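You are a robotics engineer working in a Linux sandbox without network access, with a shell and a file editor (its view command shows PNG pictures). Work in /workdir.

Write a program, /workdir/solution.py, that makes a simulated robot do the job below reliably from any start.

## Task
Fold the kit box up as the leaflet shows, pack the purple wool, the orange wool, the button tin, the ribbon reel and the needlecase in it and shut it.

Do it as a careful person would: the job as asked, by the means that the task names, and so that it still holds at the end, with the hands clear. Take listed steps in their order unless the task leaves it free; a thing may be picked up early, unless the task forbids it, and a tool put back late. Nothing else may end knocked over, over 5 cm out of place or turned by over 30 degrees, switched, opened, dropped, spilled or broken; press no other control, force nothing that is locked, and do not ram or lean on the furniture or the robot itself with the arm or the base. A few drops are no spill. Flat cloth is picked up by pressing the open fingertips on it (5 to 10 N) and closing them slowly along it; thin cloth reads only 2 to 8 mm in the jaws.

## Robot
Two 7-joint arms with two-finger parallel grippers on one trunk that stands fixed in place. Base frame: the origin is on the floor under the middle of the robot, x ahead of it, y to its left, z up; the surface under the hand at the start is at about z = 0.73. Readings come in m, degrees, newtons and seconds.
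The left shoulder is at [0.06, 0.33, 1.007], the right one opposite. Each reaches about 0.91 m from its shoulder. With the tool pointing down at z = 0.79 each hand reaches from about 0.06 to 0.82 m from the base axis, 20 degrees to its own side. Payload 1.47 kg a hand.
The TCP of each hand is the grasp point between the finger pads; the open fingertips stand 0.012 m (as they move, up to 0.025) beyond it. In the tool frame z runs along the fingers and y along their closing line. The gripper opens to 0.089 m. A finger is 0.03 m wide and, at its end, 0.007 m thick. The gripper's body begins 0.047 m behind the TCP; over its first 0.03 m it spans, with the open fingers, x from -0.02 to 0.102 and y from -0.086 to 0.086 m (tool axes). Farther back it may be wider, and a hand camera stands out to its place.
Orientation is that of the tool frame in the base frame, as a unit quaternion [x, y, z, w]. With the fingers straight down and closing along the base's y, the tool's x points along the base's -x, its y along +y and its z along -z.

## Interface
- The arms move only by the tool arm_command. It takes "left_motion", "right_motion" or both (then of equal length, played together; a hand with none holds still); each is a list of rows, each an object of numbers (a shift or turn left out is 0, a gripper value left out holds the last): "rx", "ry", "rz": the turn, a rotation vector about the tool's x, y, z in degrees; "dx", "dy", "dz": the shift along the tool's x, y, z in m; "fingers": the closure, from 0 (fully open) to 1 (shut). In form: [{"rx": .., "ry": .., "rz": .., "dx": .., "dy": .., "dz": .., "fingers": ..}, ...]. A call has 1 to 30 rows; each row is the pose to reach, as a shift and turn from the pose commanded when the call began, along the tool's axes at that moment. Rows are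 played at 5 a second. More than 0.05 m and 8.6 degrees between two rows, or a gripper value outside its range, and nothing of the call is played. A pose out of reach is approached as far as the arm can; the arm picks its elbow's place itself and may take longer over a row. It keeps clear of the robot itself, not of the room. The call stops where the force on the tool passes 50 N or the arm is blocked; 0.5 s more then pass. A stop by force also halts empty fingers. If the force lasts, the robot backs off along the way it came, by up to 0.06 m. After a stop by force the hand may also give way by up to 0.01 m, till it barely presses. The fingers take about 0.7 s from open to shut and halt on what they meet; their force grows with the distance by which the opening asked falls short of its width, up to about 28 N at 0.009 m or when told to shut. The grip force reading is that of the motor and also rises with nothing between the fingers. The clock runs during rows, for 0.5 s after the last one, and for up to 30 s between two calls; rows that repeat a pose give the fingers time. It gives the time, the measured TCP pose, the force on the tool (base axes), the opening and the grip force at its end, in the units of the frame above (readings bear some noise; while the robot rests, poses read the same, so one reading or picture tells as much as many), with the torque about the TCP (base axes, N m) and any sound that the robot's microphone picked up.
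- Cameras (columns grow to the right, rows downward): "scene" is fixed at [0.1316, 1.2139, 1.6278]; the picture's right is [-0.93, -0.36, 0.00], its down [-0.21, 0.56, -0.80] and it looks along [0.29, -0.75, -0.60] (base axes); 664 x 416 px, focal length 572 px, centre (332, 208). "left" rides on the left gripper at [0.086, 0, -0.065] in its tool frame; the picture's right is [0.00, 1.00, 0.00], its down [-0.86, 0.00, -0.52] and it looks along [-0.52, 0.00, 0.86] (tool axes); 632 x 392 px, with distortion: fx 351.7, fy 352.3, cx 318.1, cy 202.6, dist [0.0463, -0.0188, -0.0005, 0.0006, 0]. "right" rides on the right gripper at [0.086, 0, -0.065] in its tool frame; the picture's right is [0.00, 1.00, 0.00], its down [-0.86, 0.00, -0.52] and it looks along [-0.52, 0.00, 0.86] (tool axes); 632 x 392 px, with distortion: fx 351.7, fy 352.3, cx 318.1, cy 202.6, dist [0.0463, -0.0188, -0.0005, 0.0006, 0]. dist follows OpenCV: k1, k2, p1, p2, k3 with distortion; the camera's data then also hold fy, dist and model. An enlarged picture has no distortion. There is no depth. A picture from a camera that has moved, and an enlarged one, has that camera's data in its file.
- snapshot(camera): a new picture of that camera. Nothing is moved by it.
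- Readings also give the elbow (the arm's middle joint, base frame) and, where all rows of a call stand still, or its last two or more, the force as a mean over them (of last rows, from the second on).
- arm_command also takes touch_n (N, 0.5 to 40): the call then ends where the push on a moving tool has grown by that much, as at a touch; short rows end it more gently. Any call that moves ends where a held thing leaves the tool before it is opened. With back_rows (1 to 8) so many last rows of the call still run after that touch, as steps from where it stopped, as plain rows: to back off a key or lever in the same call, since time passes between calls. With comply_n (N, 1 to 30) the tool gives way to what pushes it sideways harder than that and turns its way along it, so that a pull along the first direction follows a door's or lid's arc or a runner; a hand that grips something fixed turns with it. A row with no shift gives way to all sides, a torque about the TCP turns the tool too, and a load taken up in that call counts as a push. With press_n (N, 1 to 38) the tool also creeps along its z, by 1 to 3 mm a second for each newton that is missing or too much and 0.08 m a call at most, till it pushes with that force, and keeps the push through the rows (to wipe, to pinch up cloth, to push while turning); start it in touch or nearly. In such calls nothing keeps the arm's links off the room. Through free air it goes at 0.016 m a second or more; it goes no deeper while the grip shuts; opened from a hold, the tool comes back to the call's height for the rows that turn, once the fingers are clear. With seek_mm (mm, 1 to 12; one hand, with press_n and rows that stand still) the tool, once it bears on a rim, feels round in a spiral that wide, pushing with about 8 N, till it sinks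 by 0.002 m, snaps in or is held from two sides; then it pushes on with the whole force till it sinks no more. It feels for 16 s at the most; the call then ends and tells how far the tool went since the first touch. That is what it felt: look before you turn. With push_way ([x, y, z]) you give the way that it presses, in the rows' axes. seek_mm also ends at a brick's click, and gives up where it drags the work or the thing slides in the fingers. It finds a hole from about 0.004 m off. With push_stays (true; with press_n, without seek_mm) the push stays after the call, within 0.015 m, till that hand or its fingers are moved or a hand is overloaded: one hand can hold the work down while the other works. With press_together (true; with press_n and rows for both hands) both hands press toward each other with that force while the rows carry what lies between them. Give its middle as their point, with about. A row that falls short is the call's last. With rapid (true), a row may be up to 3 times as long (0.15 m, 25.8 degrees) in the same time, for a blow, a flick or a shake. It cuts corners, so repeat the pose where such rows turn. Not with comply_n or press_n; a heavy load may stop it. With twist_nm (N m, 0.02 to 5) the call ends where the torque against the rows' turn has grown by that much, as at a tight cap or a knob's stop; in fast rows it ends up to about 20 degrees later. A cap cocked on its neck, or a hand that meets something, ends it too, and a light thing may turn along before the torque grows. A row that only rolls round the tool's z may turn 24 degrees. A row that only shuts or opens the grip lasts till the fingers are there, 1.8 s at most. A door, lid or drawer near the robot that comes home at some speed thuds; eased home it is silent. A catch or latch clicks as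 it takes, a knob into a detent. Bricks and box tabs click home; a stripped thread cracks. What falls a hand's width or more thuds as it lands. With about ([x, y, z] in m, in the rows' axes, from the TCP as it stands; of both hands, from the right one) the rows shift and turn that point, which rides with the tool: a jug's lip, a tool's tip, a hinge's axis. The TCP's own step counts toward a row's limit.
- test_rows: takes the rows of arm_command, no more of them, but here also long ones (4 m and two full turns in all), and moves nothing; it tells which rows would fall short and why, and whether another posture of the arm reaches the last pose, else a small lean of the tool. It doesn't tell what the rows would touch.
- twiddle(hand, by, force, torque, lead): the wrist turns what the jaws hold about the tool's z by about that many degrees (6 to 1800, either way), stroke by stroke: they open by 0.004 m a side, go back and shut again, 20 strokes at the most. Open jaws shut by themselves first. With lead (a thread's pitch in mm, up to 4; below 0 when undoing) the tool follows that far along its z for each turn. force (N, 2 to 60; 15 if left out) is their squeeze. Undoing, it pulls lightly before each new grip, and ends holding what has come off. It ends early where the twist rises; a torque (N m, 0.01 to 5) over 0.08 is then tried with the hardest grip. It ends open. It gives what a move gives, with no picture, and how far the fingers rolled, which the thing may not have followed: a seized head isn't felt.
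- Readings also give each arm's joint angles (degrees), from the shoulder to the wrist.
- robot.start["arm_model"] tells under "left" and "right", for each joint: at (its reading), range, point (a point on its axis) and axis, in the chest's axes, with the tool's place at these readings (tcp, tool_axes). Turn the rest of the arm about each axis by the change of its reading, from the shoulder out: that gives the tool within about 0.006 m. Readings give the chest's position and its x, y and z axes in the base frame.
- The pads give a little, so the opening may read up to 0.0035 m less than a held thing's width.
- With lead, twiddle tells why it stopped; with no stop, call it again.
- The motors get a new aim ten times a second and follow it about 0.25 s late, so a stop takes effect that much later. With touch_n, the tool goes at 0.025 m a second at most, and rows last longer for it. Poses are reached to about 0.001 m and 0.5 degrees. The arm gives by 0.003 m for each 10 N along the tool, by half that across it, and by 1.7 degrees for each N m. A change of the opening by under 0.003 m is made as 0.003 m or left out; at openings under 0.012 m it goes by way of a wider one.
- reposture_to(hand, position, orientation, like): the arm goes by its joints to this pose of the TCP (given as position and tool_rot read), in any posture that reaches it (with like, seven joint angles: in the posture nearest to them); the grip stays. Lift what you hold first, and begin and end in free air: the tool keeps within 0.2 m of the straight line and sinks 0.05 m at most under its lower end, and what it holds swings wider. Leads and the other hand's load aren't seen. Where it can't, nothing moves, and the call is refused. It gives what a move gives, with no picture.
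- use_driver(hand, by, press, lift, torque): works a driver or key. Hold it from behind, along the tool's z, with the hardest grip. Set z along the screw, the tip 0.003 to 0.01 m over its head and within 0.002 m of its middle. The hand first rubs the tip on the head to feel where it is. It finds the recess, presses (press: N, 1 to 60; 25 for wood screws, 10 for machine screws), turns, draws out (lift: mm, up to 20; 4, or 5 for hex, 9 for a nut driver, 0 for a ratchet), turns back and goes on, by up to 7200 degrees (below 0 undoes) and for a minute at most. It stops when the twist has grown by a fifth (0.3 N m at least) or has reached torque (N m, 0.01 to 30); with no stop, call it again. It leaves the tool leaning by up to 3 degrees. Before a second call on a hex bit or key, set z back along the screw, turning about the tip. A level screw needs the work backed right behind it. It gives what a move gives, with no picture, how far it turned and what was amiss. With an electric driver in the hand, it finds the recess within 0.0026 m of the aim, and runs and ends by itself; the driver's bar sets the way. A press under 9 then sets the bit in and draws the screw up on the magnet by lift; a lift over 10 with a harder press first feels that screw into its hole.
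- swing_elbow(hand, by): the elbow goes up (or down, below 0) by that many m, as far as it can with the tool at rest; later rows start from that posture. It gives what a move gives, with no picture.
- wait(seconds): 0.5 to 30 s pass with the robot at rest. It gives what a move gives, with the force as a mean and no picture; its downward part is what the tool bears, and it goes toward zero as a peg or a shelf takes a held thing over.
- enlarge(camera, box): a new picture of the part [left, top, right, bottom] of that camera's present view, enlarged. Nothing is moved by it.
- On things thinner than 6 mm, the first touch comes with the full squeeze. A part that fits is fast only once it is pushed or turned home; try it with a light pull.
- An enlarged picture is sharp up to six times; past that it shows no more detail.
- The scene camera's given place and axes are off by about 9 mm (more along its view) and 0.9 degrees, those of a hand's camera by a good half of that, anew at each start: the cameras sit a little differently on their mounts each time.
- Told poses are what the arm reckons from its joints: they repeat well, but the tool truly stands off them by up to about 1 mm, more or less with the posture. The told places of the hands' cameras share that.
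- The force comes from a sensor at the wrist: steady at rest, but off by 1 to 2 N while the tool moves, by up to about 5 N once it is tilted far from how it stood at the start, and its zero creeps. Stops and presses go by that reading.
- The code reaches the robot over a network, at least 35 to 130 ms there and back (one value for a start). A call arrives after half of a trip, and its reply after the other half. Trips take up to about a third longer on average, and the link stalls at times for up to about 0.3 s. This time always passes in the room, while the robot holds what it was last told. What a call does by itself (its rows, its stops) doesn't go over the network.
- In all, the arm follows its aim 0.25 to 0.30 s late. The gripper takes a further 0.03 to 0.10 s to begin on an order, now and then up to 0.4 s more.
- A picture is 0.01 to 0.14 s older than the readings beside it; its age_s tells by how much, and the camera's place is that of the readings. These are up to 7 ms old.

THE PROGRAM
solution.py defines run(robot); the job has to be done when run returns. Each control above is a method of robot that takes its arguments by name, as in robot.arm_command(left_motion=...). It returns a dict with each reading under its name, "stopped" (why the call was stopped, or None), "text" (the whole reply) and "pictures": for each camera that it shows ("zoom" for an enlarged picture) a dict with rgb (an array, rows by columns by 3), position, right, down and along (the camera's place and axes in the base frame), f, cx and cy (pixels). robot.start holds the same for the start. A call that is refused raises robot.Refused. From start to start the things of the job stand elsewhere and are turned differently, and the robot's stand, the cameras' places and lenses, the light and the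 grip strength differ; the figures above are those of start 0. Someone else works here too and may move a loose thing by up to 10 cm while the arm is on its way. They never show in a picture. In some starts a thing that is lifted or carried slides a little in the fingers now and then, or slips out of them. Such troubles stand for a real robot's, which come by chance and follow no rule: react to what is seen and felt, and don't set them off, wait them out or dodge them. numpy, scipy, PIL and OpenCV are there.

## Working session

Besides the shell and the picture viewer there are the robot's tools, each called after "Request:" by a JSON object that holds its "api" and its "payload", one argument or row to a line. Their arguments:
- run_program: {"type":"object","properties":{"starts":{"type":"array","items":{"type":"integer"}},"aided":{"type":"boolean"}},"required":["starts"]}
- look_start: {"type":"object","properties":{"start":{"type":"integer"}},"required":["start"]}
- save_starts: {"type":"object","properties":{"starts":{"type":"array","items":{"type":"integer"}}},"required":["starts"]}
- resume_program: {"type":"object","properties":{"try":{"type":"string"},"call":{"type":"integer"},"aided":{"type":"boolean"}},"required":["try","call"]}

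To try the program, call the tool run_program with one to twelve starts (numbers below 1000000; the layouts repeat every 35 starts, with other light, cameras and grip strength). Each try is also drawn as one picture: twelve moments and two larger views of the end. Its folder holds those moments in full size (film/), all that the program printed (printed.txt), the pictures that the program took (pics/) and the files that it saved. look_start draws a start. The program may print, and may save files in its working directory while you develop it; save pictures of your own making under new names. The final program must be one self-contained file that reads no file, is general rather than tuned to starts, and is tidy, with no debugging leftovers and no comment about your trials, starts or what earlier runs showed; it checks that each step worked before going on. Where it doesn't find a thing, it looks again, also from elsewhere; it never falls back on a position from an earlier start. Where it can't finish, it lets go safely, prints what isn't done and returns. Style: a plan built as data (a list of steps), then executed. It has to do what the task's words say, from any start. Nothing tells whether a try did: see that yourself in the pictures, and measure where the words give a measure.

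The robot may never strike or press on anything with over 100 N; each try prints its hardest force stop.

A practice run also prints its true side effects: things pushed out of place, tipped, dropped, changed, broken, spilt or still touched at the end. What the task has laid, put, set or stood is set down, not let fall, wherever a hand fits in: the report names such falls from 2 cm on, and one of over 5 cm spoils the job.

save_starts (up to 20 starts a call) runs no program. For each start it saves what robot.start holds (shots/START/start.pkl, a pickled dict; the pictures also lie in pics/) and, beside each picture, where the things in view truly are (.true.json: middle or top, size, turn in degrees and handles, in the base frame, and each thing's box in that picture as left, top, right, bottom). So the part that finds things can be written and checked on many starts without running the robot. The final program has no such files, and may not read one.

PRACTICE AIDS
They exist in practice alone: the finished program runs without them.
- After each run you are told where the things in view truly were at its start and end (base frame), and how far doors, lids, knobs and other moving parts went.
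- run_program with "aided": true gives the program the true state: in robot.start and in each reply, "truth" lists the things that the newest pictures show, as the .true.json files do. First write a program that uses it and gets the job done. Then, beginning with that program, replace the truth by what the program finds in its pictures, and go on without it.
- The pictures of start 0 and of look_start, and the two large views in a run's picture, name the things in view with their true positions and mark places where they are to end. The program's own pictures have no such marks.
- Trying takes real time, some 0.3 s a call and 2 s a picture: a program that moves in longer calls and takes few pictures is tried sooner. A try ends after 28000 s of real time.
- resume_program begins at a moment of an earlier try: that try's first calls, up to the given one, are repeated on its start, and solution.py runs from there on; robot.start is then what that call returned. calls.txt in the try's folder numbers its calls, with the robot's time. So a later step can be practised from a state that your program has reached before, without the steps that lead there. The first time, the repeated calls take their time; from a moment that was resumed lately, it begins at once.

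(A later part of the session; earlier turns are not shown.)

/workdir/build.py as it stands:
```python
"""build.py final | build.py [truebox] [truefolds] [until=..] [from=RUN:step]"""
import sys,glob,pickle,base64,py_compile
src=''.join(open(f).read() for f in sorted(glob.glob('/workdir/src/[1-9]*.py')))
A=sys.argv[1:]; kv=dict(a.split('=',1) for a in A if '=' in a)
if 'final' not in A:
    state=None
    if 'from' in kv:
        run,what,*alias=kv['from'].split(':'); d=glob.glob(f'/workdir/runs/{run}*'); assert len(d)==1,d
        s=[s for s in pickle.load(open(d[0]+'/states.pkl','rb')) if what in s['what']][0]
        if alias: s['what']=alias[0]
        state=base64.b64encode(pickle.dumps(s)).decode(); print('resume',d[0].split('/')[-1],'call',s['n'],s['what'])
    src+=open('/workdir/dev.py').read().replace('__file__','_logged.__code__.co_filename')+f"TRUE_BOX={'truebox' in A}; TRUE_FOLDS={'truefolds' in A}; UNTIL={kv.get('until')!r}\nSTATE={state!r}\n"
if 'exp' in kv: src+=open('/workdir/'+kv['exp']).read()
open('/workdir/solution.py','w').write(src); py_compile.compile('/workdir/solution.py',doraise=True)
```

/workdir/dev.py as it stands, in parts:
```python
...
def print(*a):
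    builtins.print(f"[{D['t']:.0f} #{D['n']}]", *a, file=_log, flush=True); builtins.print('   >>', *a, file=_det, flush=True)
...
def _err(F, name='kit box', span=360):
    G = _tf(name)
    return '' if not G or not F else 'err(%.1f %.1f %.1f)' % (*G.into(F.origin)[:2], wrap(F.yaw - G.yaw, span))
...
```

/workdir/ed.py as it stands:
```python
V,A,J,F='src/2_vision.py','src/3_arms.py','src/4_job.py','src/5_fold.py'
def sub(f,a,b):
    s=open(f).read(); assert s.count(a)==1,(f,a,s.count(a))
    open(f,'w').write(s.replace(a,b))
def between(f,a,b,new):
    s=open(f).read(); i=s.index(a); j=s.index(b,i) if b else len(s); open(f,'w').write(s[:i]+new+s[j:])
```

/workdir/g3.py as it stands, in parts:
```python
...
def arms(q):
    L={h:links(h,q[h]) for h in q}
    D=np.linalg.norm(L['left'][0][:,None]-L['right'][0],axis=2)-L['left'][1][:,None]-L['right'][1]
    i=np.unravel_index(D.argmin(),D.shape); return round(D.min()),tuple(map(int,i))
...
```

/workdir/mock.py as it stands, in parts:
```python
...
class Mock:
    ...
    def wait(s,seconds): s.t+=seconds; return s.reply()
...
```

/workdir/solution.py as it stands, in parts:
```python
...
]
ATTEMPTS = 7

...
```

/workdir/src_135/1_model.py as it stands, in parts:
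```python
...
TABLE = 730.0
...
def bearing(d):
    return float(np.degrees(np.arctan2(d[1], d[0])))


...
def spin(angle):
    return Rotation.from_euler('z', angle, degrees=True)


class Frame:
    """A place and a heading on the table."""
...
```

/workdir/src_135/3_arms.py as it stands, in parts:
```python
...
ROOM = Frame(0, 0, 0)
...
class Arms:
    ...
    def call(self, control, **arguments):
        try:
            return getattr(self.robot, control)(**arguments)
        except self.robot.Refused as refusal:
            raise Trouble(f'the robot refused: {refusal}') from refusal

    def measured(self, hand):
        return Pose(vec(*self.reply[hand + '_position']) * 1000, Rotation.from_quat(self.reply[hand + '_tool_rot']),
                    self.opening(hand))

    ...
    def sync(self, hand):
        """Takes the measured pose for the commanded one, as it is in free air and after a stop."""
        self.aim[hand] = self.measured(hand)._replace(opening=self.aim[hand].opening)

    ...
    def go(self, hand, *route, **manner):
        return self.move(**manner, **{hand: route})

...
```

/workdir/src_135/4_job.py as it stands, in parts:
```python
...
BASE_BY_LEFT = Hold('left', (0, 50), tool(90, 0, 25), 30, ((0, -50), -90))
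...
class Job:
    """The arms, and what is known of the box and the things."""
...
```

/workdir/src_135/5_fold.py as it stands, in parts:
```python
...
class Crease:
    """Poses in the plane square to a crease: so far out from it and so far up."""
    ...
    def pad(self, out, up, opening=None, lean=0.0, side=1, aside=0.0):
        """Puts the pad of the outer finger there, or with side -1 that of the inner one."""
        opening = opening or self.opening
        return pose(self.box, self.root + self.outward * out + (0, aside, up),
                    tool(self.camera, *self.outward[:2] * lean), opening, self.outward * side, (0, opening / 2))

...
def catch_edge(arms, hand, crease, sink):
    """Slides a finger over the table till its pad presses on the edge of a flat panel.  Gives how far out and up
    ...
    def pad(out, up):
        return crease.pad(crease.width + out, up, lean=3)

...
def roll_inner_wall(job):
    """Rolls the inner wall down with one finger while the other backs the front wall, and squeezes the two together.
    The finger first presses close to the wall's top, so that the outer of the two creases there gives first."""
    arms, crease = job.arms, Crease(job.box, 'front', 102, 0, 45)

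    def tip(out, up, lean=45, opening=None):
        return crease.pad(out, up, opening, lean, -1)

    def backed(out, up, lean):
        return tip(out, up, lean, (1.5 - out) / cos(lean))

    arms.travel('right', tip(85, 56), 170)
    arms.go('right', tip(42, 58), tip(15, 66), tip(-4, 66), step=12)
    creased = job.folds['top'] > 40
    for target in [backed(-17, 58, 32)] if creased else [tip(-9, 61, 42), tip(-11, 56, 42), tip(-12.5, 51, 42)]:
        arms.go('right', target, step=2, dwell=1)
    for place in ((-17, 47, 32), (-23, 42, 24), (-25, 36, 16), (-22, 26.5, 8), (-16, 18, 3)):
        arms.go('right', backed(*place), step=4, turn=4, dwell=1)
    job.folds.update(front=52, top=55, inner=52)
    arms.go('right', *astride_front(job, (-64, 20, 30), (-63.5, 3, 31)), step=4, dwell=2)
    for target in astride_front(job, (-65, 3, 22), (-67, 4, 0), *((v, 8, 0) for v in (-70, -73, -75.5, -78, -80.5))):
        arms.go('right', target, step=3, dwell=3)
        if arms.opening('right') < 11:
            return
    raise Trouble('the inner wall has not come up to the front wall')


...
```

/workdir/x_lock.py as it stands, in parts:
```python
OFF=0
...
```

```bash
cd /workdir && python3 - <<'EOF'
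L=open('runs/139_start48560/calls.txt').read().split('\n')
prev=0
out=[]
for l in L:
    if not l: continue
    n,t,_,c=l.split()[:4]; t=float(t)
    if 150<int(n)<250: out.append(f"{n}:{t-prev:.1f}{c[0]}")
    prev=t
print(' '.join(out))
EOF
ls runs/139_start48560/pics | grep png | tr '\n' ' '; ls runs/139_start48560/film; cat dev.py; ls *.py
```

```text
151:5.7a 152:2.4a 153:1.4a 154:2.8r 155:1.4a 156:0.1s 157:3.9r 158:1.9a 159:1.4a 160:1.5a 161:1.8a 162:4.4a 163:2.2a 164:1.7a 165:1.0a 166:1.2a 167:3.6r 168:1.2a 169:0.1s 170:4.8r 171:2.3a 172:2.4a 173:1.6a 174:1.4a 175:1.3a 176:1.8a 177:1.2a 178:1.2a 179:1.6a 180:0.7a 181:1.7a 182:2.4a 183:1.9a 184:1.4a 185:2.1a 186:1.3a 187:1.4a 188:1.6a 189:2.5a 190:2.9a 191:1.0a 192:3.0a 193:1.7a 194:1.1a 195:1.2a 196:1.4a 197:1.1a 198:1.8a 199:2.2a 200:1.3a 201:1.2a 202:1.0a 203:2.3r 204:1.2a 205:1.6a 206:1.8a 207:2.4a 208:0.9a 209:0.1s 210:4.0r 211:1.6a 212:2.3a 213:3.2a 214:1.4a 215:1.1a 216:1.2a 217:1.7a 218:0.7a 219:1.7a 220:0.8a 221:2.4a 222:1.4a 223:1.3a 224:1.6a 225:1.6a 226:1.5a 227:2.2a 228:1.0a 229:3.0a 230:1.8a 231:1.0a 232:1.2a 233:1.4a 234:1.1a 235:1.8a 236:1.4a 237:1.4a 238:1.1a 239:1.0a 240:2.5r 241:1.2a 242:1.6a 243:1.8a 244:2.3a 245:1.0a 246:0.1s 247:3.8r 248:1.6a 249:2.5a
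000_left.png 000_right.png 000_scene.png 006_left.png 009_left.png 012_left.png 015_left.png 019_left.png 025_right.png 029_right.png 044_right.png 049_left.png 070_left.png 089_left.png 094_right.png 097_right.png 101_right.png 107_left.png 110_left.png 112_left.png 116_left.png 124_left.png 141_left.png 158_left.png 168_right.png 179_right.png 189_right.png 204_right.png 247_right.png 287_right.png 326_right.png 364_right.png 401_right.png 440_right.png 00_0s.png
01_28s.png
02_70s.png
03_94s.png
04_134s.png
05_169s.png
06_241s.png
07_301s.png
08_417s.png
09_518s.png
10_675s.png
11_729s.png


# ================================================================ development overlay
import builtins, inspect, pickle, base64, traceback, time
_log = open('log.txt', 'w'); _det = open('detail.txt', 'w')
D = dict(n=0, truth={}, cur={}, old={}, job=None, t=0, states=[], shots=[])
def print(*a):
    builtins.print(f"[{D['t']:.0f} #{D['n']}]", *a, file=_log, flush=True); builtins.print('   >>', *a, file=_det, flush=True)
_NM = {'front wall': 'front', 'wall top': 'top', 'inner wall': 'inner', 'back wall': 'back', 'lid': 'lid', 'lid flap': 'flap'}
for _w, _s in (('left', -1), ('right', 1)):
    _NM.update({_w + ' side': ('side', _s), _w + ' lid wing': ('wing', _s), _w + ' front ear': ('ear', _s, -1), _w + ' back ear': ('ear', _s, 1)})
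def _short(k): return k[:3] if isinstance(k, str) else k[0][0] + ''.join('+' if x > 0 else '-' for x in k[1:])
def _tf(name):
    t = D['truth'].get(name)
    return t and Frame(*np.array(t['centre'][:2]) * 1000, t['yaw'])
def _tfolds(src='truth'): return {_NM[n[8:]]: t['now'] for n, t in D[src].items() if n[8:] in _NM}
def _err(F, name='kit box', span=360):
    G = _tf(name)
    return '' if not G or not F else 'err(%.1f %.1f %.1f)' % (*G.into(F.origin)[:2], wrap(F.yaw - G.yaw, span))
def _note(r):
    if r.get('truth') is not None:
        D['cur'] = {t['name']: t for t in r['truth']}; D['truth'].update(D['cur'])
    D['t'] = r.get('time_s', D['t'])
_call = Arms.call
def _logged(self, control, **kw):
    r = _call(self, control, **kw); D['n'] += 1; _note(r)
    who = [f for f in inspect.stack(0)[1:9] if f.function not in ('play', 'move', 'go', '<dictcomp>', '_logged', '_recorded', 'call', 'carry_out', 'run', '_carry', '_run') and f.filename == __file__ if True]
    B = D['job'].box if D['job'] and D['job'].box else ROOM
    o = f"#{D['n']} {D['t']:.1f} " + '<'.join(f'{f.function}:{f.lineno}' for f in who[:2])
    if control not in ('snapshot', 'enlarge'):
        for h in HANDS:
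            f = B.rot.inv().apply(r.get(h + '_mean force', r[h + '_contact_force']))
            if np.linalg.norm(f) > 1.2: o += f" {h[0].upper()}(%.0f %.0f %.0f)" % tuple(f)
            if h + '_motion' in kw: o += f" w{r[h + '_opening'] * 1000:.1f}"
    for f in who:
        L = f.frame.f_locals
        if f.function == 'catch_edge' and 'table' in L:
            d = np.array(r[L['hand'] + '_position']) * 1000 - L['pad'](0, L['table']).position
            o += ' @%.1f,%.1f T%.1f' % (d @ L['outward'], d[2], L['table'])
    for k, v in _tfolds('cur').items():
        if abs(v - D['old'].get(k, 0)) > 1.5: o += f' {_short(k)}={v:.0f}'; D['old'][k] = v
    for k in ('kit box', *THINGS):
        t = D['cur'].get(k)
        if t:
            now = np.r_[np.array(t['centre']) * 1000, t['yaw'], t['tilt']]
            if np.abs(now - D['old'].get(k, now + 9)).max() > 1.5:
                D['old'][k] = now; G = _tf('kit box')
                p = G.into(now[:3]) if k != 'kit box' and G and np.linalg.norm(G.origin - now[:3]) < 130 else now[:3] - (0, 0, TABLE)
                o += f' {k[:3].upper()}[%.0f %.0f %.0f y%.0f t%.0f]' % (*p, *now[3:])
    if r.get('stopped'): o += ' STOP ' + r['stopped'][11:75]
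    o += ''.join(' ' + l[:150] for l in r.get('text', '').split('\n') if 'heard' in l or 'out of reach' in l)
    builtins.print(o, file=_det, flush=True)
    if control == 'snapshot' and D['job']:
        j = D['job']; fr = lambda F: F and (*F.origin[:2], F.yaw)
        D['shots'].append(dict(n=D['n'], hand=kw['camera'], who=[f.function for f in who], box=fr(j.box), folds=dict(j.folds), mount=self.mounts[kw['camera']].copy(),
                               truth=dict(D['truth']), cur=list(D['cur']), tfolds=_tfolds(), things={k: fr(v) for k, v in j.things.items()}, step=D.get('step')))
        pickle.dump(D['shots'], open('shots.pkl', 'wb'))
    return r
Arms.call = _logged
_fit = fit
def fit(shots, frame, folds, *a, **k):
    out = _fit(shots, frame, folds, *a, **k)
    D['fits'] = D.get('fits', []) + ['%s %d/%d' % (_err(out[0]), out[2], out[3])]
    if inspect.stack(0)[1].function != '<genexpr>': print('  fit %.0f %.0f %.1f' % (*out[0].origin[:2], out[0].yaw), D['fits'][-1])
    return out
_likeliest = likeliest_fold
def likeliest_fold(shot, frame, folds, name, *a):
    x = _likeliest(shot, frame, folds, name, *a); t = _tfolds().get(name)
    print('  fold', name, x, 'true', t)
    return t if TRUE_FOLDS and t is not None else x
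_find = find_thing
def find_thing(shot, name, middle, half, *a):
    F = _find(shot, name, middle, half, *a)
    if half < 200 or not F: print('  thing', name, F and np.round([*F.origin[:2], F.yaw]), _err(F, name, 180))
    return F
_recognise = recognise
def recognise(job, shot):
    folds = job.folds
    ok = _recognise(job, shot); G = _tf('kit box')
    print('  box %.0f %.0f %.1f' % (*job.box.origin[:2], job.box.yaw), ok, *D['fits'][-2:])
    if TRUE_BOX and G and not (ok and job.box.near(G, 4, 2)):
        print('  ** box replaced by the truth'); job.box = G; job.folds = {**folds, **{k: v for k, v in _tfolds().items() if k in folds}}; return True
    return ok
_HOLDS = [None, BASE_BY_RIGHT, BASE_BY_LEFT, FRONT_WALL, LID, TRAY]
_carry = carry_out
def carry_out(job, step):
    fr = lambda F: F and (*F.origin[:2], F.yaw); D['step'] = step.what
    D['states'].append(dict(what=step.what, n=D['n'], box=fr(job.box), folds=dict(job.folds), things={k: fr(v) for k, v in job.things.items()},
        hold=[i for i, h in enumerate(_HOLDS) if h is job.hold][0], mounts={h: m.copy() for h, m in job.arms.mounts.items()},
        aim={h: (p.position, p.rot.as_quat(), p.opening) for h, p in job.arms.aim.items()}, truth=dict(D['truth']),
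        extra={k: v for k, v in vars(job).items() if k not in ('arms', 'box', 'folds', 'things', 'hold', 'carried') and not isinstance(v, (Frame, Grasp))}))
    pickle.dump(D['states'], open('states.pkl', 'wb'))
    if UNTIL and UNTIL in step.what: raise SystemExit
    print('==', step.what, '(cpu %.0f)' % time.process_time())
    return _carry(job, step)
_Job = Job
def Job(robot):
    job = D['job'] = _Job(robot); _note(robot.start)
    if STATE:
        s = pickle.loads(base64.b64decode(STATE)); D['n'] = s['n']; D['truth'] = {**s['truth'], **D['truth']}
        job.box = s['box'] and Frame(*s['box']); job.folds = s['folds']; job.things = {k: Frame(*v) for k, v in s['things'].items()}; job.hold = _HOLDS[s['hold']]
        vars(job).update(s['extra'])
        for h in HANDS:
            job.arms.mounts[h][:] = s['mounts'][h]; p, q, w = s['aim'][h]; job.arms.aim[h] = Pose(p, Rotation.from_quat(q), w)
        del PLAN[:[x.what for x in PLAN].index(s['what'])]
    return job
_run = run
def run(robot):
    try: _run(robot)
    except SystemExit: pass
    except Exception: print(traceback.format_exc()[-900:])
    print('end', ' '.join(f'{_short(k)}={v:.0f}' for k, v in _tfolds().items()))
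_play = Arms.play
def _recorded(self, paths, **o):
    pk = lambda p: (p.position, p.rot.as_quat(), p.opening)
    before = {h: pk(self.measured(h)) for h in HANDS}
    try: return _play(self, paths, **o)
    finally:
        who = [f.function for f in inspect.stack(0)[1:7] if f.function not in ('move', 'go', 'carry_out', '_run', 'run')]
        D.setdefault('paths', []).append(dict(n=D['n'], step=D.get('step'), who=who, before=before, paths={h: [pk(p) for p in v] for h, v in paths.items()}, touch='touch_n' in o,
            after={h: pk(self.measured(h)) for h in HANDS}, q={h: self.reply[h + '_joint angles'] for h in HANDS}))
        pickle.dump(D['paths'], open('paths.pkl', 'wb'))
Arms.play = _recorded
build.py
cover.py
dev.py
e.py
e1.py
e2.py
e3.py
ed.py
fin.py
final_124.py
final_135.py
g2.py
g3.py
gap.py
geo.py
lay.py
lib0.py
lib1.py
lib2.py
mock.py
mock2.py
mont.py
nf.py
off.py
rect.py
scan.py
scr.py
sh_t.py
solution.py
t1.py
t2.py
t3.py
t4.py
vt.py
vt2.py
vt3.py
vt4.py
vt4r.py
vt5.py
vt6.py
x.py
x2.py
x3.py
x_lock.py
```

View /workdir/runs/139_start48560/film.png

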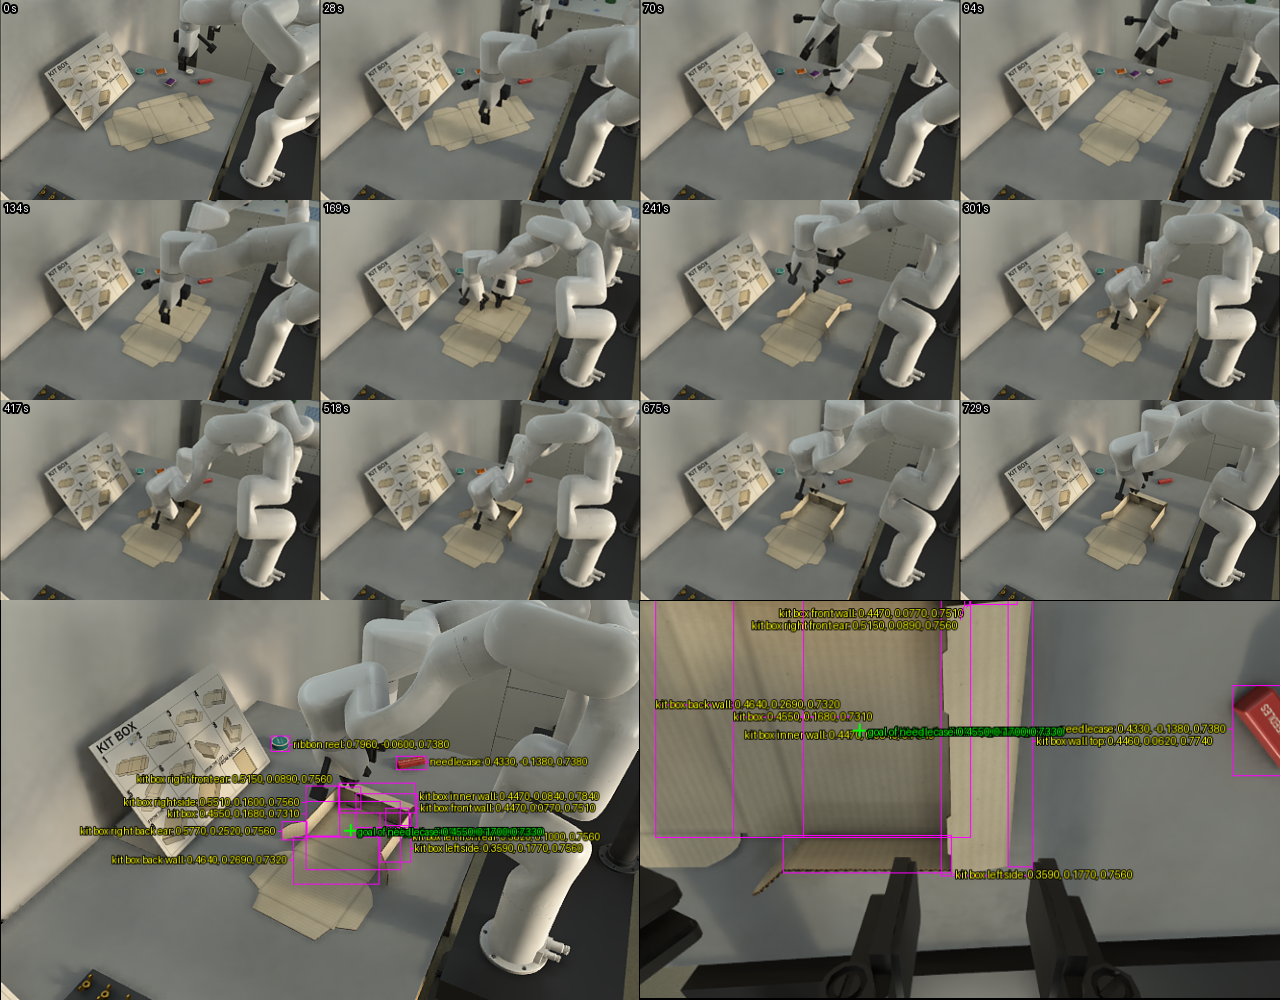

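```bash
cd /workdir && python3 build.py "until=turn in the right back ear" && sed -i 's/^ATTEMPTS = 7/ATTEMPTS = 2/' solution.py && cat x_lock.py | head -60
```

```text
OFF=0
VAR=0
def _run(robot):
    job = Job(robot); arms = job.arms; job.hold = BASE_BY_LEFT
    P0 = Crease(ROOM, 'front', 102, 0, 45).pad(85, 56, None, 45, -1); m = arms.measured('right')
    yaw = bearing((m.rot * P0.rot.inv()).apply([1, 0, 0])); o = m.position - spin(yaw).apply(P0.position - (0, 0, TABLE))
    job.box = Frame(*(o + spin(yaw).apply((0, OFF, 0)))[:2], yaw)
    job.folds = {('side', 1): 90, ('side', -1): 90, ('ear', 1, -1): 86, ('ear', -1, -1): 86, ('ear', 1, 1): -37, ('ear', -1, 1): -37, 'front': 36, 'top': 16, 'inner': 12}
    print('box', _err(job.box))
    try: lock_front(job)
    except Trouble as t: print(t)
```

Request:
{"api": "run_program", "payload": {
  "starts": [48560],
  "aided": true
}}

```text
start 48560: the program ran to its end; ended at 338 s after 180 calls; force stops 0; side effects: kit box is still touched; picture: runs/140_start48560/film.png
truly, at the start (base frame, m): kit box middle [0.485, 0.183, 0.731], turned -42.0 degrees; purple wool middle [0.599, -0.045, 0.739], turned 83.0 degrees; kit box inside top [0.486, 0.184, 0.733], turned -42.0 degrees; orange wool middle [0.69, -0.113, 0.739], turned -137.0 degrees; button tin middle [0.539, -0.178, 0.739], turned 55.0 degrees; ribbon reel middle [0.796, -0.06, 0.738], turned -48.0 degrees; needlecase middle [0.433, -0.138, 0.738], turned 44.0 degrees; kit box front wall middle [0.416, 0.108, 0.731], turned to -0.0 degrees (shut 90.0, open 0.0); kit box wall top middle [0.397, 0.088, 0.731], turned to -0.0 degrees (shut 90.0, open 0.0); kit box left side middle [0.395, 0.265, 0.731], turned to 0.0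 degrees (shut 90.0, open 0.0); kit box left front ear middle [0.326, 0.189, 0.731], turned to -0.0 degrees (shut 90.0, open 0.0); kit box inner wall middle [0.379, 0.067, 0.731], turned to -0.0 degrees (shut 90.0, open 0.0); kit box back wall middle [0.553, 0.257, 0.731], turned to -0.0 degrees (shut 90.0, open 0.0); kit box right side middle [0.574, 0.101, 0.731], turned to 0.0 degrees (shut 90.0, open 0.0); kit box right front ear middle [0.505, 0.026, 0.731], turned to -0.0 degrees (shut 90.0, open 0.0); kit box left back ear middle [0.464, 0.339, 0.731], turned to 0.0 degrees (shut 90.0, open 0.0)
truly, at the end (base frame, m): kit box middle [0.482, 0.165, 0.731], turned -7.0 degrees; purple wool middle [0.609, -0.125, 0.739], turned 76.0 degrees; kit box inside top [0.482, 0.167, 0.733], turned -7.0 degrees; orange wool middle [0.69, -0.113, 0.739], turned -137.0 degrees; button tin middle [0.539, -0.178, 0.739], turned 55.0 degrees; ribbon reel middle [0.796, -0.06, 0.738], turned -48.0 degrees; needlecase middle [0.433, -0.138, 0.738], turned 44.0 degrees; kit box back wall middle [0.494, 0.265, 0.732], turned to 0.3 degrees (shut 90.0, open 0.0); kit box wall top middle [0.473, 0.092, 0.781], turned to 88.8 degrees (shut 90.0, open 0.0); kit box inner wall middle [0.474, 0.096, 0.757], turned to 90.3 degrees (shut 90.0, open 0.0); kit box front wall middle [0.473, 0.089, 0.756], turned to 89.4 degrees (shut 90.0, open 0.0); kit box right side middle [0.578, 0.153, 0.756], turned to 90.1 degrees (shut 90.0, open 0.0); kit box left front ear middle [0.406, 0.1, 0.756], turned to 89.6 degrees (shut 90.0, open 0.0); kit box right front ear middle [0.54, 0.084, 0.756], turned to 89.6 degrees (shut 90.0, open 0.0); kit box left side middle [0.386, 0.176, 0.756],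 turned to 90.0 degrees (shut 90.0, open 0.0); kit box right back ear middle [0.607, 0.244, 0.756], turned to -42.8 degrees (shut 90.0, open 0.0)
truly, parts that move: kit box front wall turns from 90 (shut) to 0 (open) degrees: -0 at the start, -0 to 90.6 on the way, 89.4 at the end; kit box wall top turns from 90 (shut) to 0 (open) degrees: -0 at the start, -0 to 98.5 on the way, 88.8 at the end; kit box left side turns from 90 (shut) to 0 (open) degrees: 0 at the start, 0 to 161.6 on the way, 90 at the end; kit box left front ear turns from 90 (shut) to 0 (open) degrees: -0 at the start, -78.9 to 151.2 on the way, 89.6 at the end; kit box inner wall turns from 90 (shut) to 0 (open) degrees: -0 at the start, -0 to 109.6 on the way, 90.3 at the end; kit box back wall turns from 90 (shut) to 0 (open) degrees: -0 at the start, -0 to 0.5 on the way, 0.3 at the end; kit box right side turns from 90 (shut) to 0 (open) degrees: 0 at the start, 0 to 161.5 on the way, 90.1 at the end; kit box right front ear turns from 90 (shut) to 0 (open) degrees: -0 at the start, -78.9 to 150.6 on the way, 89.6 at the end
```

```bash
cd /workdir && sed -n '/== raise the front wall/,$p' runs/140_start48560/detail.txt | cut -c1-200; cp x_lock.py x_lock2.py; python3 build.py exp=x_lock2.py
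```

```text
   >> == raise the front wall (cpu 12)
#142 269.9 swing:516<travel:524 L(-0 0 29) R(0 -1 -1)
#143 272.4 travel:526<lift_edge:1022 L(-0 0 29) w80.3
#144 273.9 catch_edge:999<<genexpr>:1023 L(-0 0 29) w80.3 STOP row 4 (right hand): the force on the tool changed by as much as 
#145 275.4 catch_edge:1004<<genexpr>:1023 L(0 0 28) R(-0 -3 4) w81.1 @-0.7,-0.2 T0.6
#146 277.2 press:502<catch_edge:1006 L(0 0 28) R(-1 -9 4) w83.2 @-2.3,-1.4 T0.6
#147 278.0 catch_edge:1015<<genexpr>:1023 L(-1 0 31) R(-2 -11 4) w83.2 @-2.3,-1.4 T0.6
#148 279.8 press:502<catch_edge:1006 L(-1 0 31) R(-2 -11 4) w83.2 @-2.4,-1.4 T0.6
#149 280.6 catch_edge:1015<<genexpr>:1023 L(-1 1 31) R(-2 -10 3) w82.4 @-2.2,-1.1 T0.6
#150 282.4 press:502<catch_edge:1006 L(-1 1 31) R(-1 -11 3) w82.7 @-2.4,-1.2 T0.6
#151 286.7 lift_edge:1025<raise_front:1074 L(-1 1 31) R(-0 -4 1) w81.1 inn=25 top=31 fro=45
#152 288.9 raise_front:1077 L(-1 1 31) R(-0 -2 -0) w35.9 inn=18 top=22 fro=73 e+-=88 e--=88
#153 290.7 raise_front:1078 L(-1 1 32) w30.7 inn=12 top=13 fro=35 e--=85
#154 291.8 rise:507<raise_front:1080 L(-1 1 31) R(0 -1 -1) w30.7 e+-=85
#155 293.2 rise:507<swing:513 L(-1 1 31) w30.7
#156 295.6 swing:516<travel:524 L(-1 1 31)
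#157 296.7 travel:526<look_at_box:581 L(-1 1 31) w88.9
#158 296.7 look:443<look_at_box:582
   >>   fit 481 164 -7.0 err(-0.7 -0.6 0.0) 1285/1475
   >>   fit 481 164 -7.0 err(-0.7 -0.6 0.0) 1285/1475
   >>   box 481 164 -7.0 True err(-0.7 -0.6 0.0) 1285/1475 err(-0.7 -0.6 0.0) 1285/1475
   >>   fold front 33.0 true 35.0
   >> == roll the front wall over and lock it (cpu 13)
#159 301.2 swing:516<travel:524 L(-1 1 31) R(0 -1 -1)
#160 302.9 travel:526<roll_inner_wall:1100 L(-1 1 32) R(1 -1 -1) w45.5
#161 305.3 roll_inner_wall:1101<lock_front:1131 L(-1 1 31) R(0 -3 0) w45.5 top=18 inn=14 fro=88 e+-=89 e--=89
#162 306.9 roll_inner_wall:1104<lock_front:1131 L(-0 1 31) R(-0 -4 4) w46.0 top=24 inn=17 fro=90
#163 308.3 roll_inner_wall:1104<lock_front:1131 L(-0 1 31) R(-2 -5 8) w46.8 top=32 inn=21 e+-=91
#164 309.7 roll_inner_wall:1104<lock_front:1131 L(-0 1 31) R(-2 -4 10) w47.3 top=46 inn=23
#165 311.5 roll_inner_wall:1106<lock_front:1131 L(1 1 30) R(-1 -4 8) w22.1 top=72 e+-=94
#166 312.7 roll_inner_wall:1106<lock_front:1131 L(1 1 30) R(0 -2 6) w27.6 top=88 s+=89
#167 313.8 roll_inner_wall:1106<lock_front:1131 L(1 1 30) R(1 -1 5) w27.3 top=96 e+-=91 s-=90
#168 315.0 roll_inner_wall:1106<lock_front:1131 L(1 1 30) R(-2 -3 11) w24.7 top=98 inn=37
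#169 316.7 roll_inner_wall:1106<lock_front:1131 L(1 1 30) R(0 0 9) w20.0 inn=59
#170 319.1 roll_inner_wall:1108<lock_front:1131 L(1 1 30) R(1 1 1) w31.2 inn=56 fro=89 top=97
#171 320.5 roll_inner_wall:1110<lock_front:1131 L(1 1 30) R(-2 -0 1) w26.5 inn=63
#172 322.6 roll_inner_wall:1110<lock_front:1131 L(1 1 30) R(-3 -4 3) w14.0 inn=104 top=70
#173 324.1 roll_inner_wall:1110<lock_front:1131 L(1 1 31) R(-1 -3 -5) w9.1 inn=110
#174 325.7 seat_tabs:1120<lock_front:1132 L(1 1 30) R(-4 -3 1) w9.1
#175 328.7 seat_tabs:1120<lock_front:1132 L(1 1 30) w13.3 inn=102 top=77
#176 330.9 seat_tabs:1121<lock_front:1132 L(1 1 30) w0.0
#177 331.9 seat_tabs:1122<lock_front:1132 L(1 1 30) w0.0
#178 334.9 press:502<seat_tabs:1123 L(2 1 29) R(-7 -6 21) w0.0 top=89 inn=90 fro=91 heard: click, click
#179 336.6 seat_tabs:1125<lock_front:1132 L(1 1 30) R(1 -1 -0) w29.9
#180 337.6 rise:507<lock_front:1137 L(1 1 30) R(0 -1 -1) w29.9
   >> end fro=89 top=89 s-=90 e--=90 inn=90 bac=0 s+=90 e+-=90 e-+=-43 lid=-0 w-=0 e++=-43 w+=0 fla=0
```

Request:
{"api": "resume_program", "payload": {
  "try": "139_start48560",
  "call": 171,
  "aided": true
}}

```text
start 48560: the program ran to its end; ended at 368 s after 24 calls; force stops 0; side effects: kit box is still touched; picture: runs/141_start48560/film.png
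truly, at the start (base frame, m): kit box middle [0.485, 0.183, 0.731], turned -42.0 degrees; purple wool middle [0.599, -0.045, 0.739], turned 83.0 degrees; kit box inside top [0.486, 0.184, 0.733], turned -42.0 degrees; orange wool middle [0.69, -0.113, 0.739], turned -137.0 degrees; button tin middle [0.539, -0.178, 0.739], turned 55.0 degrees; ribbon reel middle [0.796, -0.06, 0.738], turned -48.0 degrees; needlecase middle [0.433, -0.138, 0.738], turned 44.0 degrees; kit box front wall middle [0.416, 0.108, 0.731], turned to -0.0 degrees (shut 90.0, open 0.0); kit box wall top middle [0.397, 0.088, 0.731], turned to -0.0 degrees (shut 90.0, open 0.0); kit box left side middle [0.395, 0.265, 0.731], turned to 0.0 degrees (shut 90.0, open 0.0); kit box left front ear middle [0.326, 0.189, 0.731], turned to -0.0 degrees (shut 90.0, open 0.0); kit box inner wall middle [0.379, 0.067, 0.731], turned to -0.0 degrees (shut 90.0, open 0.0); kit box back wall middle [0.553, 0.257, 0.731], turned to -0.0 degrees (shut 90.0, open 0.0); kit box right side middle [0.574, 0.101, 0.731], turned to 0.0 degrees (shut 90.0, open 0.0); kit box right front ear middle [0.505, 0.026, 0.731], turned to -0.0 degrees (shut 90.0, open 0.0); kit box left back ear middle [0.464, 0.339, 0.731], turned to 0.0 degrees (shut 90.0, open 0.0)
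truly, at the end (base frame, m): kit box middle [0.48, 0.167, 0.731], turned -4.0 degrees; purple wool middle [0.609, -0.124, 0.739], turned 75.0 degrees; kit box inside top [0.48, 0.168, 0.733], turned -4.0 degrees; orange wool middle [0.69, -0.113, 0.739], turned -137.0 degrees; button tin middle [0.539, -0.178, 0.739], turned 55.0 degrees; ribbon reel middle [0.796, -0.06, 0.738], turned -48.0 degrees; needlecase middle [0.433, -0.138, 0.738], turned 44.0 degrees; kit box back wall middle [0.488, 0.268, 0.732], turned to 0.4 degrees (shut 90.0, open 0.0); kit box inner wall middle [0.473, 0.082, 0.785], turned to 77.4 degrees (shut 90.0, open 0.0); kit box wall top middle [0.471, 0.06, 0.774], turned to 29.7 degrees (shut 90.0, open 0.0); kit box right side middle [0.576, 0.159, 0.756], turned to 90.3 degrees (shut 90.0, open 0.0); kit box front wall middle [0.473, 0.075, 0.751], turned to 52.2 degrees (shut 90.0, open 0.0); kit box left side middle [0.384, 0.174, 0.756], turned to 90.3 degrees (shut 90.0, open 0.0); kit box right back ear middle [0.602, 0.251, 0.756], turned to -42.8 degrees (shut 90.0, open 0.0); kit box right front ear middle [0.541, 0.087, 0.756], turned to 87.6 degrees (shut 90.0, open 0.0); kit box left front ear middle [0.407, 0.098, 0.756], turned to 87.6 degrees (shut 90.0, open 0.0)
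truly, parts that move: kit box front wall turns from 90 (shut) to 0 (open) degrees: -0 at the start, -0 to 90.6 on the way, 52.2 at the end; kit box wall top turns from 90 (shut) to 0 (open) degrees: -0 at the start, -0.1 to 58.2 on the way, 29.7 at the end; kit box left side turns from 90 (shut) to 0 (open) degrees: 0 at the start, 0 to 161.6 on the way, 90.3 at the end; kit box left front ear turns from 90 (shut) to 0 (open) degrees: -0 at the start, -78.9 to 152.3 on the way, 87.6 at the end; kit box inner wall turns from 90 (shut) to 0 (open) degrees: -0 at the start, -0 to 133.5 on the way, 77.4 at the end; kit box back wall turns from 90 (shut) to 0 (open) degrees: -0 at the start, -0 to 1 on the way, 0.4 at the end; kit box right side turns from 90 (shut) to 0 (open) degrees: 0 at the start, 0 to 161.5 on the way, 90.3 at the end; kit box right front ear turns from 90 (shut) to 0 (open) degrees: -0 at the start, -78.9 to 153 on the way, 87.6 at the end
```

```bash
cd /workdir && cut -c1-200 runs/141_start48560/detail.txt
```

```text
   >> box err(-0.4 0.2 0.5)
#1 328.3 rise:507<travel:525 L(-2 1 33) R(-0 -1 -1) w45.5 s+=88 s-=88 e++=-43 e-+=-43 inn=28 e+-=86 e--=86 fro=28 KIT[480 167 1 y-5 t0] PUR[609 -124 9 y75 t0] ORA[690 -113 9 y-137 t0] BUT[539 -178 9 y
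#2 329.7 travel:526<roll_inner_wall:1100 L(1 1 29) R(0 -1 -1) w45.5 top=8
#3 332.1 roll_inner_wall:1101<lock_front:1131 L(1 1 29) R(2 -3 2) w45.5 top=14 inn=42 fro=81 e+-=89 e--=89
#4 333.7 roll_inner_wall:1104<lock_front:1131 L(1 1 28) R(0 -2 5) w46.3 inn=46 fro=86
#5 335.1 roll_inner_wall:1104<lock_front:1131 L(1 1 28) R(-0 -1 7) w46.8 top=19 inn=54
#6 336.4 roll_inner_wall:1104<lock_front:1131 L(1 1 29) R(0 0 8) w47.3 top=22 fro=89 inn=62
#7 338.2 roll_inner_wall:1106<lock_front:1131 L(1 1 28) R(1 -3 6) w22.9 top=24 inn=81
#8 339.4 roll_inner_wall:1106<lock_front:1131 L(1 1 28) R(-0 -2 6) w27.6 inn=92
#9 340.6 roll_inner_wall:1106<lock_front:1131 L(1 1 28) R(1 -3 6) w28.1 inn=103
#10 341.8 roll_inner_wall:1106<lock_front:1131 L(1 1 29) R(2 -2 4) w23.9 top=21 inn=124
#11 343.5 roll_inner_wall:1106<lock_front:1131 L(-1 1 32) R(-0 -2 9) w20.0 top=26 inn=130
#12 345.9 roll_inner_wall:1108<lock_front:1131 L(-1 1 29) R(0 1 1) w31.2 inn=127 top=18
#13 347.8 roll_inner_wall:1110<lock_front:1131 L(-1 1 30) R(0 2 -1) w26.0 inn=134
#14 349.7 roll_inner_wall:1110<lock_front:1131 L(-1 1 30) R(-0 2 -1) w21.3 inn=132 top=30
#15 351.8 roll_inner_wall:1110<lock_front:1131 L(-1 1 30) R(2 3 -7) w16.1 inn=128 fro=91 top=41 s+=89
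#16 353.7 roll_inner_wall:1110<lock_front:1131 L(-1 1 31) R(0 1 -8) w9.1 inn=123 top=56
#17 355.3 seat_tabs:1120<lock_front:1132 L(-1 1 29) R(-3 -3 -3) w9.1 inn=121 top=58
#18 357.7 seat_tabs:1120<lock_front:1132 L(-1 1 29) R(-0 2 0) w13.5 top=51
#19 359.9 seat_tabs:1121<lock_front:1132 L(-1 0 29) w0.0 inn=79 top=30 fro=52 e+-=87 e--=87
#20 360.9 seat_tabs:1122<lock_front:1132 L(-1 0 30) R(1 -1 -0) w0.0 inn=87
#21 363.8 press:502<seat_tabs:1123 L(0 1 28) R(-7 -5 20) w0.0 inn=91 top=32 e+-=98 e--=98 s-=90
#22 365.4 seat_tabs:1125<lock_front:1132 L(-1 1 29) R(2 -2 1) w29.9 fro=54
#23 366.5 lock_front:1134 L(-1 0 29) R(0 -2 1) w30.4 e+-=95 e--=94 STOP row 3 (right hand): the force on the tool changed by as much as 
#24 368.4 rise:507<lock_front:1137 L(-1 0 30) w29.9 inn=77 top=30 e+-=88 e--=88
   >> the tabs have not clicked home
   >> end inn=77 bac=0 top=30 fro=52 s+=90 s-=90 e++=-43 e-+=-43 e+-=88 e--=88
```

```bash
cd /workdir && cat > x_front.py <<'EOF'

def _run(robot):
    job = Job(robot); arms = job.arms; job.hold = BASE_BY_LEFT
    P0 = Crease(ROOM, 'front', 102, 0, 80).pad(109, 7, lean=3); m = arms.measured('right')
    yaw = bearing((m.rot * P0.rot.inv()).apply([1, 0, 0])); o = m.position - spin(yaw).apply(P0.position - (0, 0, TABLE))
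    job.box = Frame(*o[:2], yaw)
    job.folds = {('side', 1): 90, ('side', -1): 90, ('ear', 1, -1): 86, ('ear', -1, -1): 86, ('ear', 1, 1): -37, ('ear', -1, 1): -37}
    print('box', _err(job.box))
    crease = Crease(job.box, 'front', 102, 0, 80)
    arms.aim['right'] = crease.pad(109, 7, lean=3)
    felt, level = catch_edge(arms, 'right', crease, 0.5)
    print('felt', felt, level)
    for out, up, lean in [(97, 1.5, 8), (97, 3, 14), (97, 4.5, 21), (96.7, 7, 29), (96.5, 10, 37), (95, 18, 45), (90, 28, 45),
        (80, 36, 45), (68, 44, 45), (55, 53, 45), (42, 63, 40), (30, 73, 30)]:
        arms.go('right', crease.pad(out + felt, up + level, lean=lean), step=10)
    for p in (crease.pad(16, 84, 50, 15), crease.pad(0, 90, 35, 12), crease.pad(20, 92, 30, 12), crease.pad(60, 105, 30, 20)):
        arms.go('right', p, step=8)
EOF
python3 build.py exp=x_front.py
```

```text
(no output)
```

Request:
{"api": "resume_program", "payload": {
  "try": "139_start48560",
  "call": 158,
  "aided": true
}}

```text
start 48560: the program ran to its end; ended at 321 s after 19 calls; force stops 0; side effects: kit box is still touched; picture: runs/142_start48560/film.png
truly, at the start (base frame, m): kit box middle [0.485, 0.183, 0.731], turned -42.0 degrees; purple wool middle [0.599, -0.045, 0.739], turned 83.0 degrees; kit box inside top [0.486, 0.184, 0.733], turned -42.0 degrees; orange wool middle [0.69, -0.113, 0.739], turned -137.0 degrees; button tin middle [0.539, -0.178, 0.739], turned 55.0 degrees; ribbon reel middle [0.796, -0.06, 0.738], turned -48.0 degrees; needlecase middle [0.433, -0.138, 0.738], turned 44.0 degrees; kit box front wall middle [0.416, 0.108, 0.731], turned to -0.0 degrees (shut 90.0, open 0.0); kit box wall top middle [0.397, 0.088,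 0.731], turned to -0.0 degrees (shut 90.0, open 0.0); kit box left side middle [0.395, 0.265, 0.731], turned to 0.0 degrees (shut 90.0, open 0.0); kit box left front ear middle [0.326, 0.189, 0.731], turned to -0.0 degrees (shut 90.0, open 0.0); kit box inner wall middle [0.379, 0.067, 0.731], turned to -0.0 degrees (shut 90.0, open 0.0); kit box back wall middle [0.553, 0.257, 0.731], turned to -0.0 degrees (shut 90.0, open 0.0); kit box right side middle [0.574, 0.101, 0.731], turned to 0.0 degrees (shut 90.0, open 0.0); kit box right front ear middle [0.505, 0.026, 0.731], turned to -0.0 degrees (shut 90.0, open 0.0); kit box left back ear middle [0.464, 0.339, 0.731], turned to 0.0 degrees (shut 90.0, open 0.0)
truly, at the end (base frame, m): kit box middle [0.48, 0.167, 0.731], turned -5.0 degrees; purple wool middle [0.609, -0.124, 0.739], turned 75.0 degrees; kit box inside top [0.48, 0.169, 0.733], turned -5.0 degrees; orange wool middle [0.69, -0.113, 0.739], turned -137.0 degrees; button tin middle [0.539, -0.178, 0.739], turned 55.0 degrees; ribbon reel middle [0.796, -0.06, 0.738], turned -48.0 degrees; needlecase middle [0.433, -0.138, 0.738], turned 44.0 degrees; kit box back wall middle [0.488, 0.268, 0.731], turned to 0.3 degrees (shut 90.0, open 0.0); kit box inner wall middle [0.469, 0.033, 0.785], turned to 8.3 degrees (shut 90.0, open 0.0); kit box wall top middle [0.47, 0.049, 0.763], turned to 10.9 degrees (shut 90.0, open 0.0); kit box right side middle [0.577, 0.159, 0.756], turned to 87.7 degrees (shut 90.0, open 0.0); kit box left side middle [0.383, 0.175, 0.756], turned to 88.4 degrees (shut 90.0, open 0.0); kit box front wall middle [0.472, 0.071, 0.746], turned to 36.4 degrees (shut 90.0, open 0.0); kit box right back ear middle [0.603,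 0.251, 0.755], turned to -42.9 degrees (shut 90.0, open 0.0); kit box left back ear middle [0.372, 0.269, 0.755], turned to -42.9 degrees (shut 90.0, open 0.0); kit box right front ear middle [0.542, 0.087, 0.757], turned to 86.5 degrees (shut 90.0, open 0.0)
truly, parts that move: kit box front wall turns from 90 (shut) to 0 (open) degrees: -0 at the start, -0 to 78.1 on the way, 36.4 at the end; kit box wall top turns from 90 (shut) to 0 (open) degrees: -0 at the start, -0.1 to 26.4 on the way, 10.9 at the end; kit box left side turns from 90 (shut) to 0 (open) degrees: 0 at the start, 0 to 161.6 on the way, 88.4 at the end; kit box left front ear turns from 90 (shut) to 0 (open) degrees: -0 at the start, -78.9 to 152.3 on the way, 87.6 at the end; kit box inner wall turns from 90 (shut) to 0 (open) degrees: -0 at the start, -0 to 19.8 on the way, 8.3 at the end; kit box back wall turns from 90 (shut) to 0 (open) degrees: -0 at the start, -0 to 0.3 on the way, 0.3 at the end; kit box right side turns from 90 (shut) to 0 (open) degrees: 0 at the start, 0 to 161.5 on the way, 87.7 at the end; kit box right front ear turns from 90 (shut) to 0 (open) degrees: -0 at the start, -78.9 to 153 on the way, 86.5 at the end
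```

```bash
cd /workdir && cut -c1-130 runs/142_start48560/detail.txt
```

```text
   >> box err(0.4 1.2 -0.0)
#1 301.1 catch_edge:999 L(-1 -1 29) R(0 -1 -0) w80.3 e+-=86 e--=86 s+=88 s-=89 e++=-43 KIT[479 165 1 y-5 t0] PUR[609 -124 9 y75 t0
#2 302.7 catch_edge:1004 L(-1 -1 29) R(0 -4 2) w81.1 @-0.7,-0.2 T1.1
#3 304.4 press:502<catch_edge:1006 L(-0 -0 29) R(-1 -9 4) w83.2 @-1.9,-1.5 T1.1
   >> felt 1.075778835321201 -0.25270666181301205
#4 305.2  L(-0 -0 29) R(-1 -10 3) w82.7
#5 306.0  L(-1 -0 30) R(0 -8 -0) w81.9
#6 306.8  L(0 -0 29) R(1 -9 -1) w82.4
#7 307.6  L(0 -0 29) R(0 -8 -0) w82.4 fro=2
#8 308.4  L(0 1 29) R(1 -8 -1) w82.4
#9 309.4  L(-0 0 29) R(-0 -9 0) w82.4 inn=3 top=4 fro=4
#10 310.4  L(0 1 28) R(-1 -12 0) w83.2 inn=8 top=9
#11 311.9  L(0 1 29) R(-0 -11 3) w83.2 inn=20 top=25 fro=-0 KIT[480 167 1 y-5 t0]
#12 312.9  L(0 1 28) R(-1 -5 -2) w81.6 fro=13
#13 313.9  L(0 1 28) R(-0 -6 0) w81.9 top=26 fro=25
#14 315.0  L(0 1 28) R(-0 -4 0) w81.6 fro=39
#15 316.0  L(0 1 29) R(-0 -3 -2) w81.1 inn=14 top=19 fro=56
#16 317.0  L(-0 1 29) R(0 -3 -1) w50.7 fro=68 e--=88
#17 317.9  L(0 2 28) R(1 -3 -0) w35.6 top=17 fro=78 e+-=88
#18 319.6  L(0 1 29) R(1 -2 0) w29.9 inn=12 fro=66
#19 321.4  L(0 2 28) R(0 -1 -1) w29.9 inn=8 top=11 fro=36 e-+=-43 e+-=86
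   >> end inn=8 top=11 fro=36 bac=0 e+-=86 e--=88 s+=88 s-=88 e++=-43 e-+=-43
```

```bash
cd /workdir && python3 - <<'EOF'
from ed import *
sub(F, """    for target in [backed(-17, 58, 32)] if creased else [tip(-9, 61, 42), tip(-11, 56, 42), tip(-12.5, 51, 42)]:
""", """    flattening = [backed(out, up, 32) for out, up in ((-17, 58), (-7, 58), (-7, 53), (-7.5, 49))]
    for target in flattening if creased else [tip(-9, 61, 42), tip(-11, 56, 42), tip(-12.5, 51, 42)]:
""")
EOF
sed -e "s/'front': 36, 'top': 16, 'inner': 12/'front': 52, 'top': 55, 'inner': 52/" x_lock.py > x_lock3.py
python3 - <<'EOF'
s=open('/workdir/x_lock3.py').read()
s=s.replace("    print('box', _err(job.box))", "    print('box', _err(job.box)); arms.aim['right'] = Crease(job.box, 'front', 102, 0, 45).pad(85, 56, None, 45, -1) if not OFF else arms.aim['right']")
s=s.replace("P0 = Crease(ROOM", "arms.call('wait', seconds=0.5) and None; arms.reply = robot.wait(seconds=0.5); arms.sync('right')\n    P0 = Crease(ROOM")
s=s.replace("arms.call('wait', seconds=0.5) and None; ", "")
open('/workdir/x_lock3.py','w').write(s)
EOF
python3 build.py exp=x_lock3.py; cat x_lock3.py
```

```text
OFF=0
VAR=0
def _run(robot):
    job = Job(robot); arms = job.arms; job.hold = BASE_BY_LEFT
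    arms.reply = robot.wait(seconds=0.5); arms.sync('right')
    P0 = Crease(ROOM, 'front', 102, 0, 45).pad(85, 56, None, 45, -1); m = arms.measured('right')
    yaw = bearing((m.rot * P0.rot.inv()).apply([1, 0, 0])); o = m.position - spin(yaw).apply(P0.position - (0, 0, TABLE))
    job.box = Frame(*(o + spin(yaw).apply((0, OFF, 0)))[:2], yaw)
    job.folds = {('side', 1): 90, ('side', -1): 90, ('ear', 1, -1): 86, ('ear', -1, -1): 86, ('ear', 1, 1): -37, ('ear', -1, 1): -37, 'front': 52, 'top': 55, 'inner': 52}
    print('box', _err(job.box)); arms.aim['right'] = Crease(job.box, 'front', 102, 0, 45).pad(85, 56, None, 45, -1) if not OFF else arms.aim['right']
    try: lock_front(job)
    except Trouble as t: print(t)
```

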